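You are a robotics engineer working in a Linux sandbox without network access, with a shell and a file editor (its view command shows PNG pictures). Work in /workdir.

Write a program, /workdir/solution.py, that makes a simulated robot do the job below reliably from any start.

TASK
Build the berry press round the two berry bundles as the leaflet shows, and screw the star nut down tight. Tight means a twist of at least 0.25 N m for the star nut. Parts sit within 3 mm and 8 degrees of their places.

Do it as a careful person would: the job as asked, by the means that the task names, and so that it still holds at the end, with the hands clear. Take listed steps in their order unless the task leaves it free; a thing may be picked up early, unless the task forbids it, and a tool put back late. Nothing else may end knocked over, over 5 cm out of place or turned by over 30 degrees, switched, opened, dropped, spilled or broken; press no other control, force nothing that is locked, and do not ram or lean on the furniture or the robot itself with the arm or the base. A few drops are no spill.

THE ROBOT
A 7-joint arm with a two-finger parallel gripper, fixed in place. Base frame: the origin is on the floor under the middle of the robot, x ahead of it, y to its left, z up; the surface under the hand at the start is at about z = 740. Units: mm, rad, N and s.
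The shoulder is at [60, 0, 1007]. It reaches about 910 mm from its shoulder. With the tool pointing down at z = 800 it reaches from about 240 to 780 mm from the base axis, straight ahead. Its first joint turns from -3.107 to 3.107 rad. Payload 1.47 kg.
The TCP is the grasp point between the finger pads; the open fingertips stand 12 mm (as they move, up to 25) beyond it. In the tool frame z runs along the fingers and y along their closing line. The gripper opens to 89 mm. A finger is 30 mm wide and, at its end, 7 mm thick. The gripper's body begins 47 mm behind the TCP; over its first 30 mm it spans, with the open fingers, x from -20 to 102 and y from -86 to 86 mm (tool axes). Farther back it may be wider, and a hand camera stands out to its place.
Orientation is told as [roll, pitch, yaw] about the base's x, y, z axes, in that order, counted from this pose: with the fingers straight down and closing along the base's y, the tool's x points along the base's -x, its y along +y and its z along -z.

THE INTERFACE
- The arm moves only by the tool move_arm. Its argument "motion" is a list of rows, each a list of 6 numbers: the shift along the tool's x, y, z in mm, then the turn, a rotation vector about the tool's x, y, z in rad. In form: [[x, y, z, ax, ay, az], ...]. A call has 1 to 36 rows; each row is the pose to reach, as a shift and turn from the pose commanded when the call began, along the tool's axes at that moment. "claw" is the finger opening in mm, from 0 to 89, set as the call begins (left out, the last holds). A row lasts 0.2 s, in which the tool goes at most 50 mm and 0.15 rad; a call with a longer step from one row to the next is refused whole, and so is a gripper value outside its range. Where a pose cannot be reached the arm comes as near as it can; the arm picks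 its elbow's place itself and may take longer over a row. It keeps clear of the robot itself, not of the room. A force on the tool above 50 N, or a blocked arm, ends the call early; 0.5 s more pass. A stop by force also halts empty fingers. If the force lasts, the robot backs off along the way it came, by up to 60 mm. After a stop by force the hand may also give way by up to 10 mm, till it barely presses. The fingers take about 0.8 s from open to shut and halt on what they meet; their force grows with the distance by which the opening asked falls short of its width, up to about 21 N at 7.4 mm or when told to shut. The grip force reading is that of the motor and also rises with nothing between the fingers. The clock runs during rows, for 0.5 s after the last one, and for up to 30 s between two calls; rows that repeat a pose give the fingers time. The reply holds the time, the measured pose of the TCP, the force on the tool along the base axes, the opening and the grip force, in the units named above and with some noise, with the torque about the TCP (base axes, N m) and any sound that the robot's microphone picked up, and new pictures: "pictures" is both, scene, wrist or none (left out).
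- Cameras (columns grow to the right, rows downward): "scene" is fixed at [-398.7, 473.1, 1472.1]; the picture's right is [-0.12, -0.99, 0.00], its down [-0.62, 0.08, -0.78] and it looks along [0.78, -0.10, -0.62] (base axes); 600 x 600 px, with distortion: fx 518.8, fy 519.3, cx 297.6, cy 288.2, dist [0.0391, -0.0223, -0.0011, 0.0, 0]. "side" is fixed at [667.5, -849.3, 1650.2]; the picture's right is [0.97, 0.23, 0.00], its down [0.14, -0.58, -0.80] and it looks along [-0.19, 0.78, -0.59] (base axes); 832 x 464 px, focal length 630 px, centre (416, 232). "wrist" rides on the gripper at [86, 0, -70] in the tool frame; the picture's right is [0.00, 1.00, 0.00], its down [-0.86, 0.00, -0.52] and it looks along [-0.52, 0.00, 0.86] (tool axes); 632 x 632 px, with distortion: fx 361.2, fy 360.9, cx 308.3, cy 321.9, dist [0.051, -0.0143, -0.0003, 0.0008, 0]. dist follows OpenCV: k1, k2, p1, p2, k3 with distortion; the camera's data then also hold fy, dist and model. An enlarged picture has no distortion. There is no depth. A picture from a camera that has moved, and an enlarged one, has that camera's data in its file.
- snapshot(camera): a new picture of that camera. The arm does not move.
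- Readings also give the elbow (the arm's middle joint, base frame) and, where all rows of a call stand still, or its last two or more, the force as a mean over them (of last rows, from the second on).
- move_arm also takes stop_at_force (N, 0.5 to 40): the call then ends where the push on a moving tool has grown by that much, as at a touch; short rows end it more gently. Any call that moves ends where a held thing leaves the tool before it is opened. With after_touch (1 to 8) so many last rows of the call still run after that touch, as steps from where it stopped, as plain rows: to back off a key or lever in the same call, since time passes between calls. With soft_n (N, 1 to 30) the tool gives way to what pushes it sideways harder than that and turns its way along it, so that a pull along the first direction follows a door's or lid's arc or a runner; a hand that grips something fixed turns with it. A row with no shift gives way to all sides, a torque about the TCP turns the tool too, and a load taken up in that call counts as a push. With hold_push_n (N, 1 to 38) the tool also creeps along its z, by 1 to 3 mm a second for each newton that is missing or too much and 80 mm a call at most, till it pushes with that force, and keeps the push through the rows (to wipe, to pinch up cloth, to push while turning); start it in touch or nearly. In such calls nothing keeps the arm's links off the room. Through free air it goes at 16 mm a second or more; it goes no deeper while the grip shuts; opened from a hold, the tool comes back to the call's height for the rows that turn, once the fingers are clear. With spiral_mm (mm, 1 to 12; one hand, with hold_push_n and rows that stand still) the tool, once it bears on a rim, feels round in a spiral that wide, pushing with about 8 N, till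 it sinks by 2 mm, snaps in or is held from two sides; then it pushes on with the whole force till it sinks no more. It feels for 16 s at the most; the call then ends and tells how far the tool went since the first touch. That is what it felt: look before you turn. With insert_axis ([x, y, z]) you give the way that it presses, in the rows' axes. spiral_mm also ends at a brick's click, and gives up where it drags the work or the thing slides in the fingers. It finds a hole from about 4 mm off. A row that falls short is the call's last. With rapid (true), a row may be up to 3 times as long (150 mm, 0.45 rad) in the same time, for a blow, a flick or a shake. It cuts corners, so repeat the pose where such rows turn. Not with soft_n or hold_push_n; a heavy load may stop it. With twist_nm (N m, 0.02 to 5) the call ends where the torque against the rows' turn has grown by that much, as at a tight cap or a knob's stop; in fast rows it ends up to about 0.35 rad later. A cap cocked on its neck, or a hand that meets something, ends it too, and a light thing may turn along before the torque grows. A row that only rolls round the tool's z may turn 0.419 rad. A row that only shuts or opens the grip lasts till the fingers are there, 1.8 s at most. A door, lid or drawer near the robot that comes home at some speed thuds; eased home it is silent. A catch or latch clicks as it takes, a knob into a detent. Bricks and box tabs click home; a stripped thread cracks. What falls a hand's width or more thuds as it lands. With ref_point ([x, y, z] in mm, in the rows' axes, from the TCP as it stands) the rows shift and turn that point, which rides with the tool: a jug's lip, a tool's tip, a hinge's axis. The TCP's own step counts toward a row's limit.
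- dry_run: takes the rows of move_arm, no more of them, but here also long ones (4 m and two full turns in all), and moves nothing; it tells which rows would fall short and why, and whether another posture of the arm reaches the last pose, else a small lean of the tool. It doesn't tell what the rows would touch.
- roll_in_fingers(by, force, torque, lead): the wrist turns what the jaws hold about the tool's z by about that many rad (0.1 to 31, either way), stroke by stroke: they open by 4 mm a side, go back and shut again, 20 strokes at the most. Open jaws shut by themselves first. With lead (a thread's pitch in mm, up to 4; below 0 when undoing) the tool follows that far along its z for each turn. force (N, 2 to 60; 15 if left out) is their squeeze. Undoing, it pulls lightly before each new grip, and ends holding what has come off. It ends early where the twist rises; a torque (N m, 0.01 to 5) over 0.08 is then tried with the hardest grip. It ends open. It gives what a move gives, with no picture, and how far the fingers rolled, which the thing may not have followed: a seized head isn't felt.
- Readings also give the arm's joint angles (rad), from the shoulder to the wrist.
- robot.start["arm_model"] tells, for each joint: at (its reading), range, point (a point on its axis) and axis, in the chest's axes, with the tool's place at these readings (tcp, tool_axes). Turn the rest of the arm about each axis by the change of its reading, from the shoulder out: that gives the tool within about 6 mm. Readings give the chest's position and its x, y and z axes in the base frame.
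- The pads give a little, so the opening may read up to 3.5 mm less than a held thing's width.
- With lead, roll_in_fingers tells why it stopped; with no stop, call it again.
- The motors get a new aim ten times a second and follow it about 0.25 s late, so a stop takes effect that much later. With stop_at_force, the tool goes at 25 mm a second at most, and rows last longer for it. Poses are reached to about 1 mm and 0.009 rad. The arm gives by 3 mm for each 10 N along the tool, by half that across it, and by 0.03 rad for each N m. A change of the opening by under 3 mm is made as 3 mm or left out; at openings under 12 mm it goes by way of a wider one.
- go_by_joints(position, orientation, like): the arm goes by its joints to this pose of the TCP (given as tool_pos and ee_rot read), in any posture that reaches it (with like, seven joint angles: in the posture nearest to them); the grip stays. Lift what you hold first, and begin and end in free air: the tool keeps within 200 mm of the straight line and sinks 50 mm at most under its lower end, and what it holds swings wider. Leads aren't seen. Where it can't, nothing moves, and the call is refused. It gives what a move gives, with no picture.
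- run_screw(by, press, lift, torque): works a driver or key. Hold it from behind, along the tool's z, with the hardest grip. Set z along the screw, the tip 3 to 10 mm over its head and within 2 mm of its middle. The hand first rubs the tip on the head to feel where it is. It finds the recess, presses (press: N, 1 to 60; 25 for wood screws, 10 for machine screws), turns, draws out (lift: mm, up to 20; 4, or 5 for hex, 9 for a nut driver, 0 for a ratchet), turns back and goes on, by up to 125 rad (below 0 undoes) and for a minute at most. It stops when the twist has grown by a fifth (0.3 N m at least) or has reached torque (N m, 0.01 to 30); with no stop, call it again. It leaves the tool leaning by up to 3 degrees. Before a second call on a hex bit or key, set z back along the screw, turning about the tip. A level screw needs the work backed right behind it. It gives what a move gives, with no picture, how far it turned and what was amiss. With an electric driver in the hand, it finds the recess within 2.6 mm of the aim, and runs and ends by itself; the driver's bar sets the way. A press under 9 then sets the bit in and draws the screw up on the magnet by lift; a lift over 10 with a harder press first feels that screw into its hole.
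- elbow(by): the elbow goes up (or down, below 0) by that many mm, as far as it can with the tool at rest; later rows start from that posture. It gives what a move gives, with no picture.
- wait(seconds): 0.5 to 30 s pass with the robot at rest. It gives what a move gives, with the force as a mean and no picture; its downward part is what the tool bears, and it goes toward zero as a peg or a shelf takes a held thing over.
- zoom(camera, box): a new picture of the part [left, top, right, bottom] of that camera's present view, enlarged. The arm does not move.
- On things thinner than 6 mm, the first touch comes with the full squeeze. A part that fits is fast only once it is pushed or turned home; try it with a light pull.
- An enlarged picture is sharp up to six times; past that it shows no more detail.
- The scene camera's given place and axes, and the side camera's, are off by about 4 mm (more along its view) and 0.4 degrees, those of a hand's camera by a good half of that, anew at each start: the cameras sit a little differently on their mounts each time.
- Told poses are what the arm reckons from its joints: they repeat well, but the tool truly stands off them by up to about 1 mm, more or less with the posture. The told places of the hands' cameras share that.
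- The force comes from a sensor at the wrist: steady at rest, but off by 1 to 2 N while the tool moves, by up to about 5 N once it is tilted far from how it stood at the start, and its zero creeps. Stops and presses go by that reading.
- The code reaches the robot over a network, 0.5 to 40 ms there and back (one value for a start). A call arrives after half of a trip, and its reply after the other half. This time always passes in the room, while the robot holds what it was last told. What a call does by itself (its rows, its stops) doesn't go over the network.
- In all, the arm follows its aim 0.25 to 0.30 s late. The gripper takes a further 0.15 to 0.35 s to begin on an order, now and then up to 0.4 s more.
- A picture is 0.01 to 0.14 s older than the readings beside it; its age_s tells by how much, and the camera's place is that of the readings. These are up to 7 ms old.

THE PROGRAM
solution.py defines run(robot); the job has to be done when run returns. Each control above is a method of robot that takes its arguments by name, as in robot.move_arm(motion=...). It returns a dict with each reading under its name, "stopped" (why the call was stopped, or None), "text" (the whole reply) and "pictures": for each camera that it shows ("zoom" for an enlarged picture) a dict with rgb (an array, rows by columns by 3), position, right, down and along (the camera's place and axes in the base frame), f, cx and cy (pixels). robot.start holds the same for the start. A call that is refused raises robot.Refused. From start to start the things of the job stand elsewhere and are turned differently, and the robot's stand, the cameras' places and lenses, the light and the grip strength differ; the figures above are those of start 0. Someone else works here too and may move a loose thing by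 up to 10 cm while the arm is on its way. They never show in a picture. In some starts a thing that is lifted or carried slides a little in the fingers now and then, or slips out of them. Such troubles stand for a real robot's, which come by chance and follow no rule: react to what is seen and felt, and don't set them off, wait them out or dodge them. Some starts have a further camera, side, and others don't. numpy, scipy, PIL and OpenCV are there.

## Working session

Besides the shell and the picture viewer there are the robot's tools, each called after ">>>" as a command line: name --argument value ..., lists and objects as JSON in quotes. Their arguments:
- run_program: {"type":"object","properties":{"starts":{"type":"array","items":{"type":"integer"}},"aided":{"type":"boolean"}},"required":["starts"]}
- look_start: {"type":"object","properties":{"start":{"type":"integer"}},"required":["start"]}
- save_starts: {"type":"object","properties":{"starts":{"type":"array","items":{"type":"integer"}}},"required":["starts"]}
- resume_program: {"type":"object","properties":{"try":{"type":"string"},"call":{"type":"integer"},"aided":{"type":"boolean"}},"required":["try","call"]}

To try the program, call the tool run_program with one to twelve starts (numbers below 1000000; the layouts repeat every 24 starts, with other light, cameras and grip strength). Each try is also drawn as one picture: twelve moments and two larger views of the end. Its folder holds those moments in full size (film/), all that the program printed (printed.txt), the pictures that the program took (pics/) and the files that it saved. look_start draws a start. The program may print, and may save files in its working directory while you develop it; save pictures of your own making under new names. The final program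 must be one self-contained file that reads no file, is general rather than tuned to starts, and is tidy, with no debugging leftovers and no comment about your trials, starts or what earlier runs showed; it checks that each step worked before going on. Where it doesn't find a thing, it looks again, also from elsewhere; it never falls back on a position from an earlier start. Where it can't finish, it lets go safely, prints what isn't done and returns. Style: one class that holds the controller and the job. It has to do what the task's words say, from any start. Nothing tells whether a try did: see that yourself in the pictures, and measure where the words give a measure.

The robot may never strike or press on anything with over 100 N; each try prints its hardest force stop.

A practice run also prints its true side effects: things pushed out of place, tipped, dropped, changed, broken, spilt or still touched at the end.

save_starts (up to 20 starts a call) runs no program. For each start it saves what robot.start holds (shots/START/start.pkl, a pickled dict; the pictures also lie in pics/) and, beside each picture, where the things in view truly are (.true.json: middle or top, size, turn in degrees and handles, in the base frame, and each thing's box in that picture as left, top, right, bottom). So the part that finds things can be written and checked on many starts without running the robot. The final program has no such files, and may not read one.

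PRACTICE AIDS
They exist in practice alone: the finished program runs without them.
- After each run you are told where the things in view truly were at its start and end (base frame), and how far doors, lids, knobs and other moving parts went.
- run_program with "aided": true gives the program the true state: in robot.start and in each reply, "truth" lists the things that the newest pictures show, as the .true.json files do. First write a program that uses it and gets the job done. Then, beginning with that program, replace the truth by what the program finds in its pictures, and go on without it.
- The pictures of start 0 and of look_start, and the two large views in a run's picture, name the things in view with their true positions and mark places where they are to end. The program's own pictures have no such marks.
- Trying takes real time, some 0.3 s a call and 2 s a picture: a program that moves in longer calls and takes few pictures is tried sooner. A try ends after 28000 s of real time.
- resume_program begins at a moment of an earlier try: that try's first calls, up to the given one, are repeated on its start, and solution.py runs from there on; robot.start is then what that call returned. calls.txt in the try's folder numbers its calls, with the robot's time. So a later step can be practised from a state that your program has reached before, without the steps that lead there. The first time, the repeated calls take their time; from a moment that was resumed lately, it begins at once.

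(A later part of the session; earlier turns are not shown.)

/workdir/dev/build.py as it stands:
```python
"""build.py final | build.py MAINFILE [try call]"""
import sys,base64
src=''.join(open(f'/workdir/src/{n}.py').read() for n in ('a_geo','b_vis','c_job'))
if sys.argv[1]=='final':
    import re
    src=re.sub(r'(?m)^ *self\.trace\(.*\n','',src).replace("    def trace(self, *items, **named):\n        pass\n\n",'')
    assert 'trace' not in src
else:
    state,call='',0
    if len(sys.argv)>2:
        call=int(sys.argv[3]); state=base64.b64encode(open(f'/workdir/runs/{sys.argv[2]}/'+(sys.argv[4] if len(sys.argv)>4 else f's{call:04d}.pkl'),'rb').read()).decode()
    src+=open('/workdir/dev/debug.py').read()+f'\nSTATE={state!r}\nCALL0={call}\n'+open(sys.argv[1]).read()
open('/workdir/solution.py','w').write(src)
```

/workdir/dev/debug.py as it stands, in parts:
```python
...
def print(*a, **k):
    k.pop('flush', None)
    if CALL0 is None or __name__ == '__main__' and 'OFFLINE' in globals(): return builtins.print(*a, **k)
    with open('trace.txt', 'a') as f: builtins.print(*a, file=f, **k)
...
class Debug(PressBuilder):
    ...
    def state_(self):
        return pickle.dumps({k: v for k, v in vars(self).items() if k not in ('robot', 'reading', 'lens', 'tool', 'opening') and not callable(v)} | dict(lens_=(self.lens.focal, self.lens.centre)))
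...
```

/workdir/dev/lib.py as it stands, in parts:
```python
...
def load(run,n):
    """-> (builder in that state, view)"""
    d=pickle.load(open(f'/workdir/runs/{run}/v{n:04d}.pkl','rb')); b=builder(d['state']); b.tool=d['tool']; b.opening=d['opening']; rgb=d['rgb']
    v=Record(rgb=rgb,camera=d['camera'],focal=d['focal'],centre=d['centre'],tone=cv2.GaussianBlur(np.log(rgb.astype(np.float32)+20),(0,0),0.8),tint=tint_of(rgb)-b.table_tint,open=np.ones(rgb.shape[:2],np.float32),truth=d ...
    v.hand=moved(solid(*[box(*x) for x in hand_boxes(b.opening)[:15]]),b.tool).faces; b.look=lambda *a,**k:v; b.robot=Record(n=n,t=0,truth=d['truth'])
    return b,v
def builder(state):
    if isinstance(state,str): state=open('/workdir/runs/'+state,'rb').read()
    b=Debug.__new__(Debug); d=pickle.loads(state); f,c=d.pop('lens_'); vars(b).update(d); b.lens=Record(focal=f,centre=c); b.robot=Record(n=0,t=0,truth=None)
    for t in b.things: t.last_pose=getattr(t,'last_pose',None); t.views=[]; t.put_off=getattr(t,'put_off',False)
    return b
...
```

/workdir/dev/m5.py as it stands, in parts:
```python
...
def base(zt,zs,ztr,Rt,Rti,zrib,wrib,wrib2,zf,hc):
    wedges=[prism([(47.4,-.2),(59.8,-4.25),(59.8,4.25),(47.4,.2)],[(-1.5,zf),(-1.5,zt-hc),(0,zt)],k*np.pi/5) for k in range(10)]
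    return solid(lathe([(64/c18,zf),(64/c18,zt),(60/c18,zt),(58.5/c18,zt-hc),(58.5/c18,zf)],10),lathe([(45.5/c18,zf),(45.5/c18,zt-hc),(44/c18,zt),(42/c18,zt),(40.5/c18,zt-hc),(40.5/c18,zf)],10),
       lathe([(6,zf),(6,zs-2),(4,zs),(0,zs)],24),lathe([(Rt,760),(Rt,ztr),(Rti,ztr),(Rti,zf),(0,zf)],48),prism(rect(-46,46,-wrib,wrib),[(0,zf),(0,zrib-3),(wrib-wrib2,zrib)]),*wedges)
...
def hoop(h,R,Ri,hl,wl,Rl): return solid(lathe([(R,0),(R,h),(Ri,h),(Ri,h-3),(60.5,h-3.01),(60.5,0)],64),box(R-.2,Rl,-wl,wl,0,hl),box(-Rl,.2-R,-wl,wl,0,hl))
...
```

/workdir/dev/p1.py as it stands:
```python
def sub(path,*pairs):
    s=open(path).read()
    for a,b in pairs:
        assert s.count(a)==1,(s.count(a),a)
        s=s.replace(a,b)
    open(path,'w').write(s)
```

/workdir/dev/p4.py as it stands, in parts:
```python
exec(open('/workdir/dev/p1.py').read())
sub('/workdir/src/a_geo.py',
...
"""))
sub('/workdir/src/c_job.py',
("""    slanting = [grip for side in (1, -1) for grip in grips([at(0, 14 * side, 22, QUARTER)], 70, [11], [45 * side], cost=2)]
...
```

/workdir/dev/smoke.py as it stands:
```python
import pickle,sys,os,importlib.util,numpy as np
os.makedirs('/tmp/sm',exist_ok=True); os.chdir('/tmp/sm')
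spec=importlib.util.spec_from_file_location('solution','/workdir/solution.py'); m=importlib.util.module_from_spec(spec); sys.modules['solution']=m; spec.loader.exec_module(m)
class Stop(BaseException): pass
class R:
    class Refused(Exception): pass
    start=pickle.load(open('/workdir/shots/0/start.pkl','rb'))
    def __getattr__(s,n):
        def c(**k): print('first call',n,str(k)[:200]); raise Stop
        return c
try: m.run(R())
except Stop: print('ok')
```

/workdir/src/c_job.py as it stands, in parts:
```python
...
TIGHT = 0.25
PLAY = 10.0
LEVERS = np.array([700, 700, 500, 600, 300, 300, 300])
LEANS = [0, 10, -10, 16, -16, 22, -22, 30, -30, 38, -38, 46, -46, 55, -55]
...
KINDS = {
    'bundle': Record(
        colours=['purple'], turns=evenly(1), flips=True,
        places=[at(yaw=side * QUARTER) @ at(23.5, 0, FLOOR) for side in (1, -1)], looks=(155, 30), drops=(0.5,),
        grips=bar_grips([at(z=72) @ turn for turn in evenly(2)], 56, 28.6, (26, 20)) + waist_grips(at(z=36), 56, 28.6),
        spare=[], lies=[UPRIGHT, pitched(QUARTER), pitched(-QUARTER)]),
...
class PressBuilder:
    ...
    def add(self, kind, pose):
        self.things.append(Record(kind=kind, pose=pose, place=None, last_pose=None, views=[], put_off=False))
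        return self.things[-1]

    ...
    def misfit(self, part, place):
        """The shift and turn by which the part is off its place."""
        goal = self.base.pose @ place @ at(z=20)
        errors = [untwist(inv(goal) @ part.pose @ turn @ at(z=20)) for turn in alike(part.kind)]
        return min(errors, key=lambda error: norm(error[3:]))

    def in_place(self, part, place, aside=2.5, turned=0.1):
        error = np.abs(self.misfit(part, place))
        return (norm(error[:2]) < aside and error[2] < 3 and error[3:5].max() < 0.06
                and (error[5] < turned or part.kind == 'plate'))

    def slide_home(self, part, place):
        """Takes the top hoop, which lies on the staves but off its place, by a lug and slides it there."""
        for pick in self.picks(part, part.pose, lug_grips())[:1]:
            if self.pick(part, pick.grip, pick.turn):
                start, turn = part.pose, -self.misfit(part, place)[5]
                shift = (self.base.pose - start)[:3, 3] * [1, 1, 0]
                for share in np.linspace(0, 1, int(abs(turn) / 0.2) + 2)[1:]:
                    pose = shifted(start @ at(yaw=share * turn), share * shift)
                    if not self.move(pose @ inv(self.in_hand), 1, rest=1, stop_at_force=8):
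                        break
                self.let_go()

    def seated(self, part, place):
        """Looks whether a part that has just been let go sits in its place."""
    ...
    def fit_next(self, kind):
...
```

```bash
cd /workdir && cat dev/k48.py; for f in runs/028_*/trace.txt runs/036_*/trace.txt; do echo -n "$(echo $f | cut -d/ -f2) "; grep "seated top hoop" $f | tail -1 | cut -d' ' -f6-30; done; grep -n "top hoop\|base base" runs/036_start243/trace.txt | tail -22 | cut -c1-190
```

```text
exec(open('/workdir/dev/lib.py').read())
import re
rows=[]
for f in sorted(sum((glob.glob(f'/workdir/runs/{p}*/trace.txt') for p in sys.argv[1:]),[])):
    run=f.split('/')[-2]; txt=open(f).read()
    if 'SKEW' in txt: continue
    m=re.findall(r'#(\d+) t\d+ seated block',txt); h=re.findall(r'#(\d+) t\d+ held top hoop',txt); s=re.findall(r'#(\d+) t\d+ seated top hoop',txt)
    if not m or not s: continue
    try:
        d=pickle.load(open(f'/workdir/runs/{run}/v{int(m[-1]):04d}.pkl','rb')); dh=pickle.load(open(f'/workdir/runs/{run}/v{int(h[-1]):04d}.pkl','rb')); ds=pickle.load(open(f'/workdir/runs/{run}/v{int(s[-1]):04d}.pkl','rb'))
    except Exception as e: continue
    def c(d,name): return [np.array(t['centre'][:2]) for t in d['truth'] if t['name']==name]
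    if not c(d,'rimmed top hoop') or not c(d,'pressing block'): continue
    blk=c(d,'pressing block')[0]
    g=35.3553; u=np.array([[1,1],[-1,1]])/2**.5
    centre=u.T@(np.round(u@blk/10)*10)
    if norm(centre-blk)>1.2: centre=np.round(blk/10)*10
    tool=dh['tool']; out=unit((tool[:3,3][:2]-centre)); tan=np.array([-out[1],out[0]]); F=np.array([out,tan])
    e=c(d,'rimmed top hoop')[0]-centre
    eh=c(dh,'rimmed top hoop')[0]-centre; es=c(ds,'rimmed top hoop')[0]-centre
    bh=c(d,'black hoop')[0]-centre if c(d,'black hoop') else np.zeros(2)
    print(run,centre.round(1),'blk',round(norm(blk-centre),1),'top end',round(norm(e),1),(F@e).round(1),'after release',(F@es).round(1),'held',(F@eh).round(1),'black',round(norm(bh),1),'out',out.round(1))
028_start146 quality=0.97 off=[0.3 -2.8 0.3 | 0.2 -0.0 1.1] | err [-0.29 -0.20 0.08] yaw 0 tilt 0/0
028_start148 quality=0.96 off=[0.1 -0.6 -0.0 | 0.0 0.0 -0.1] | err [0.43 -0.53 -0.42] yaw 0 tilt 0/0
028_start150 quality=0.96 off=[1.1 0.3 0.1 | 0.1 0.0 -0.1] | err [-0.24 0.82 -0.09] yaw 0 tilt 0/0
028_start152 quality=0.97 off=[-0.0 0.5 0.2 | 0.0 -0.1 -0.1] | err [-0.18 0.12 -0.19] yaw 0 tilt 0/0
028_start158 quality=0.96 off=[-0.5 -1.5 0.1 | -0.1 0.1 -0.5] | err [-0.54 -0.32 -0.55] yaw -1 tilt 0/0
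028_start159 quality=0.97 off=[0.9 0.2 0.1 | -0.1 -0.1 -0.1] | err [-0.61 -0.15 -0.74] yaw -0 tilt 0/0
028_start160 quality=0.97 off=[0.5 0.9 0.1 | 0.1 0.1 -0.1] | err [-0.75 0.25 -0.44] yaw 0 tilt 0/0
028_start162 quality=0.92 off=[0.1 0.5 0.2 | 0.0 -0.0 0.5] | err [0.04 0.06 -0.70] yaw 0 tilt 0/0
028_start164 quality=0.96 off=[0.3 0.8 -0.0 | 0.0 0.1 -0.2] | err [-1.02 0.57 -0.59] yaw -0 tilt 0/0
028_start165 quality=0.96 off=[-0.0 -0.7 -0.2 | 0.2 0.0 -0.2] | err [0.52 0.58 -0.46] yaw -0 tilt 0/0
028_start166 quality=0.95 off=[0.3 0.2 0.1 | -0.1 0.2 -0.6] | err [-0.05 0.15 -0.56] yaw -0 tilt 0/0
028_start167 quality=0.96 off=[-0.3 0.4 0.3 | -0.1 -0.0 0.5] | err [-0.74 1.84 -0.22] yaw -0 tilt 0/0
036_start240 quality=0.97 off=[-0.7 0.3 -0.1 | 0.0 -0.0 -0.6] | err [-0.08 -0.34 -0.54] yaw 0 tilt 0/0
036_start241 quality=0.97 off=[-0.5 0.4 -0.4 | -0.1 0.1 0.1] | err [-0.24 0.43 -1.07] yaw 0 tilt 0/0
036_start242 quality=0.96 off=[-0.1 -0.9 0.2 | 0.0 -0.1 0.3] | err [-0.35 0.68 -0.51] yaw 0 tilt 0/0
036_start243 quality=0.97 off=[-2.5 0.1 0.2 | 0.2 0.1 0.9] | err [-0.63 0.48 0.04] yaw 0 tilt 0/0
036_start244 quality=0.95 off=[-1.2 1.0 0.3 | -0.1 -0.1 -0.6] | err [-0.41 -0.33 -0.35] yaw 1 tilt 0/0
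036_start245 quality=0.96 off=[-0.3 0.3 -0.3 | -0.0 0.3 0.1] | err [0.53 -0.71 -0.49] yaw 0 tilt 0/0
036_start246 quality=0.96 off=[-0.3 0.3 0.2 | 0.1 0.0 -0.1] | err [0.62 0.00 -0.43] yaw -0 tilt 0/0
036_start247 quality=0.96 off=[0.2 -1.2 -0.1 | -0.1 -0.0 -0.1] | err [-0.23 0.45 -0.85] yaw -0 tilt 0/0
036_start248 quality=0.97 off=[-0.1 -0.6 0.0 | 0.1 -0.0 -0.2] | err [-0.15 0.19 -0.68] yaw -0 tilt 0/0
036_start249 quality=0.97 off=[-0.3 -0.7 0.3 | 0.1 0.0 -0.1] | err [-0.17 -0.33 -0.42] yaw -0 tilt 0/0
036_start255 quality=0.95 off=[-0.5 0.2 0.1 | 0.2 -0.0 -0.2] | err [0.04 0.68 -0.04] yaw -0 tilt 0/0
036_start257 quality=0.96 off=[0.3 -0.5 -0.0 | 0.0 -0.1 0.0] | err [-0.38 0.03 -0.36] yaw 0 tilt 0/0
206:#460 t893 inspect top hoop quality=0.76 share=0.90 <706 201 741 y62 t0> | err [-0.69 1.35 1.10] yaw 0 tilt 0/0
207:#460 t893 plan top hoop plan=[<-29 47 32 y32 t0> 15.80 base 8.10 5.83]
208:#463 t897 confirm top hoop quality=0.91 mean=0.83 | err [-0.66 1.32 1.14] yaw 0 tilt 0/0
209:#467 t902 confirm top hoop quality=0.94 mean=0.87 | err [-0.66 1.31 1.14] yaw 0 tilt 0/0
210:DOUBT ('top hoop', 0) <706 201 741 y62 t0>
211:#477 t919 found top hoop quality=0.82 share=0.88 <706 201 740 y-118 t0> | err [-1.12 0.90 0.46] yaw -0 tilt 0/0
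212:#480 t952 inspect top hoop quality=0.75 share=0.89 <706 200 741 y-119 t0> | err [-0.63 0.47 1.25] yaw -1 tilt 0/0
213:#480 t952 plan top hoop plan=[<-29 47 32 y-148 t0> 15.80 base 8.10 5.83]
214:#483 t956 confirm top hoop quality=0.91 mean=0.85 | err [-0.78 0.86 1.10] yaw -1 tilt 0/0
215:#487 t962 confirm top hoop quality=0.91 mean=0.86 | err [-0.73 0.84 1.38] yaw -0 tilt 0/0
216:#488 t963 gripped top hoop width=15.80 opening=15.10 force=27.70
217:#495 t986 held top hoop quality=0.94 slid=[-0.1 1.1 0.4 | 0.4 -0.1 -0.8] | err [-0.46 0.28 0.59] yaw 0 tilt 1/1
218:#495 t986 base base quality=0.65 off=[-0.1 -1.1 1.7 | 0.0 -0.0 0.2]
219:#499 t992 held top hoop quality=0.95 slid=[0.3 -0.1 -0.7 | 0.0 -0.0 0.0] | err [-0.06 0.16 0.83] yaw 0 tilt 0/0
220:#499 t992 base base quality=0.70 off=[-0.4 -0.8 0.7 | 0.0 0.2 0.5]
221:#501 t996 lowered top hoop left=[-0.13 -0.39 -0.46] force=[-0.30 -0.60 -2.70]
222:#502 t996 tipped top hoop angle=-0.08 force=[-0.30 -0.70 -1.00] moment=[-0.05 -0.05 0.01]
223:#506 t1000 seated top hoop quality=0.97 off=[-2.5 0.1 0.2 | 0.2 0.1 0.9] | err [-0.63 0.48 0.04] yaw 0 tilt 0/0
236:#538 t1078 base base quality=0.57 off=[0.8 -0.3 2.2 | 0.0 0.0 0.3]
240:#543 t1086 base base quality=0.55 off=[0.6 -0.4 2.6 | 0.0 -0.0 0.3]
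257:#586 t1162 base base quality=0.70 off=[0.3 -0.2 2.6 | -0.0 -0.0 0.3]
273:#630 t1250 base base quality=0.66 off=[-0.6 -0.1 1.5 | 0.0 -0.0 -0.6]
```

```bash
cd /workdir && python - <<'E'
exec(open('/workdir/dev/p1.py').read())
sub('/workdir/src/c_job.py',
('''        self.things.append(Record(kind=kind, pose=pose, place=None, last_pose=None, views=[], put_off=False))
''','''        self.things.append(Record(kind=kind, pose=pose, place=None, last_pose=None, views=[], put_off=False,
                                  leeway=1.8 if kind == 'top hoop' else LEEWAY))
'''),
('''PLAY = 10.0
''','''LEEWAY = 2.5
PLAY = 10.0
'''),
('''    def in_place(self, part, place, aside=2.5, turned=0.1):
        error = np.abs(self.misfit(part, place))
        return (norm(error[:2]) < aside and''','''    def in_place(self, part, place, aside=None, turned=0.1):
        error = np.abs(self.misfit(part, place))
        return (norm(error[:2]) < (aside or part.leeway) and'''),
('''by a lug and slides it there."""
''','''by a lug and slides it there."""
        part.leeway = LEEWAY
'''),
)
E
python - <<'E'
exec(open('/workdir/dev/lib.py').read())
d=pickle.load(open('/workdir/runs/036_start243/v0506.pkl','rb'))
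b=builder(d['state'])
for t in b.things: t.leeway=1.8 if t.kind=='top hoop' else 2.5
open('/workdir/runs/036_start243/hoop.pkl','wb').write(b.state_())
E
cat > dev/m_hoop.py <<'E'
def main(b):
    for t in b.things:
        if t.place is not None: t.place = next(p for p in KINDS[t.kind].places if np.allclose(p, t.place))
    part = next(t for t in b.things if t.kind == 'top hoop')
    print('seated', b.seated(part, inv(b.base.pose) @ part.pose))
    b.fit_next('top hoop')
E
sed -i 's/t.put_off=getattr(t,.put_off.,False)/&; t.leeway=getattr(t,"leeway",2.5)/' dev/lib.py
python dev/build.py dev/m_hoop.py 036_start243 506 hoop.pkl; sed -n 498,508p runs/036_start243/calls.txt
```

```text
498 991.5 s wait
499 991.6 s zoom
500 993.6 s move_arm
501 995.6 s move_arm
502 996.5 s move_arm
503 997.7 s move_arm
504 999.4 s move_arm
505 1000.4 s wait
506 1000.5 s zoom
507 1004.5 s go_by_joints
508 1005.5 s wait
```

>>> resume_program --try "036_start243" --call 506 --aided true

```text
start 243: the program ran to its end; ended at 1025 s after 19 calls; force stops 0; side effects: none; picture: runs/037_start243/film.png
truly, at the start (base frame, mm): berry bundle middle [186.0, 579.0, 776.0], turned -123.0 degrees; berry bundle middle [523.0, 421.0, 776.0], turned 62.0 degrees; oak stave middle [232.0, 364.0, 798.0], turned -43.0 degrees; oak stave middle [264.0, 334.0, 798.0], turned -43.0 degrees; oak stave middle [296.0, 304.0, 798.0], turned -43.0 degrees; oak stave middle [329.0, 274.0, 798.0], turned -43.0 degrees; oak stave middle [361.0, 244.0, 798.0], turned -43.0 degrees; oak stave middle [578.0, 102.0, 798.0], turned -45.0 degrees; oak stave middle [609.0, 71.0, 798.0], turned -45.0 degrees; oak stave middle [640.0, 39.0, 798.0], turned -45.0 degrees; oak stave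 middle [671.0, 8.0, 798.0], turned -45.0 degrees; oak stave middle [701.0, -23.0, 798.0], turned -45.0 degrees; black hoop middle [358.0, 503.0, 747.0], turned -25.0 degrees; rimmed top hoop middle [707.0, 200.0, 748.0], turned -118.0 degrees; pressing plate middle [849.0, 125.0, 760.0], turned 50.0 degrees; pressing block middle [165.0, 485.0, 751.0], turned -150.0 degrees
truly, at the end (base frame, mm): berry bundle middle [500.0, 321.0, 798.0], turned 135.0 degrees; berry bundle middle [534.0, 286.0, 798.0], turned -46.0 degrees; oak stave middle [470.0, 281.0, 812.0], turned -153.0 degrees; oak stave middle [464.0, 312.0, 812.0], turned -9.0 degrees; oak stave middle [508.0, 355.0, 812.0], turned -81.0 degrees; oak stave middle [540.0, 350.0, 812.0], turned -117.0 degrees; oak stave middle [479.0, 340.0, 812.0], turned -45.0 degrees; oak stave middle [493.0, 257.0, 812.0], turned 63.0 degrees; oak stave middle [525.0, 252.0, 812.0], turned 99.0 degrees; oak stave middle [552.0, 267.0, 812.0], turned -46.0 degrees; oak stave middle [567.0, 296.0, 812.0], turned -9.0 degrees; oak stave middle [563.0, 327.0, 812.0], turned 27.0 degrees; black hoop middle [516.0, 304.0, 787.0], turned -45.0 degrees; rimmed top hoop middle [516.0, 303.0, 857.0], turned -45.0 degrees; pressing plate middle [849.0, 125.0, 760.0], turned 50.0 degrees; pressing block middle [165.0, 485.0, 751.0], turned -150.0 degrees
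DONE
```

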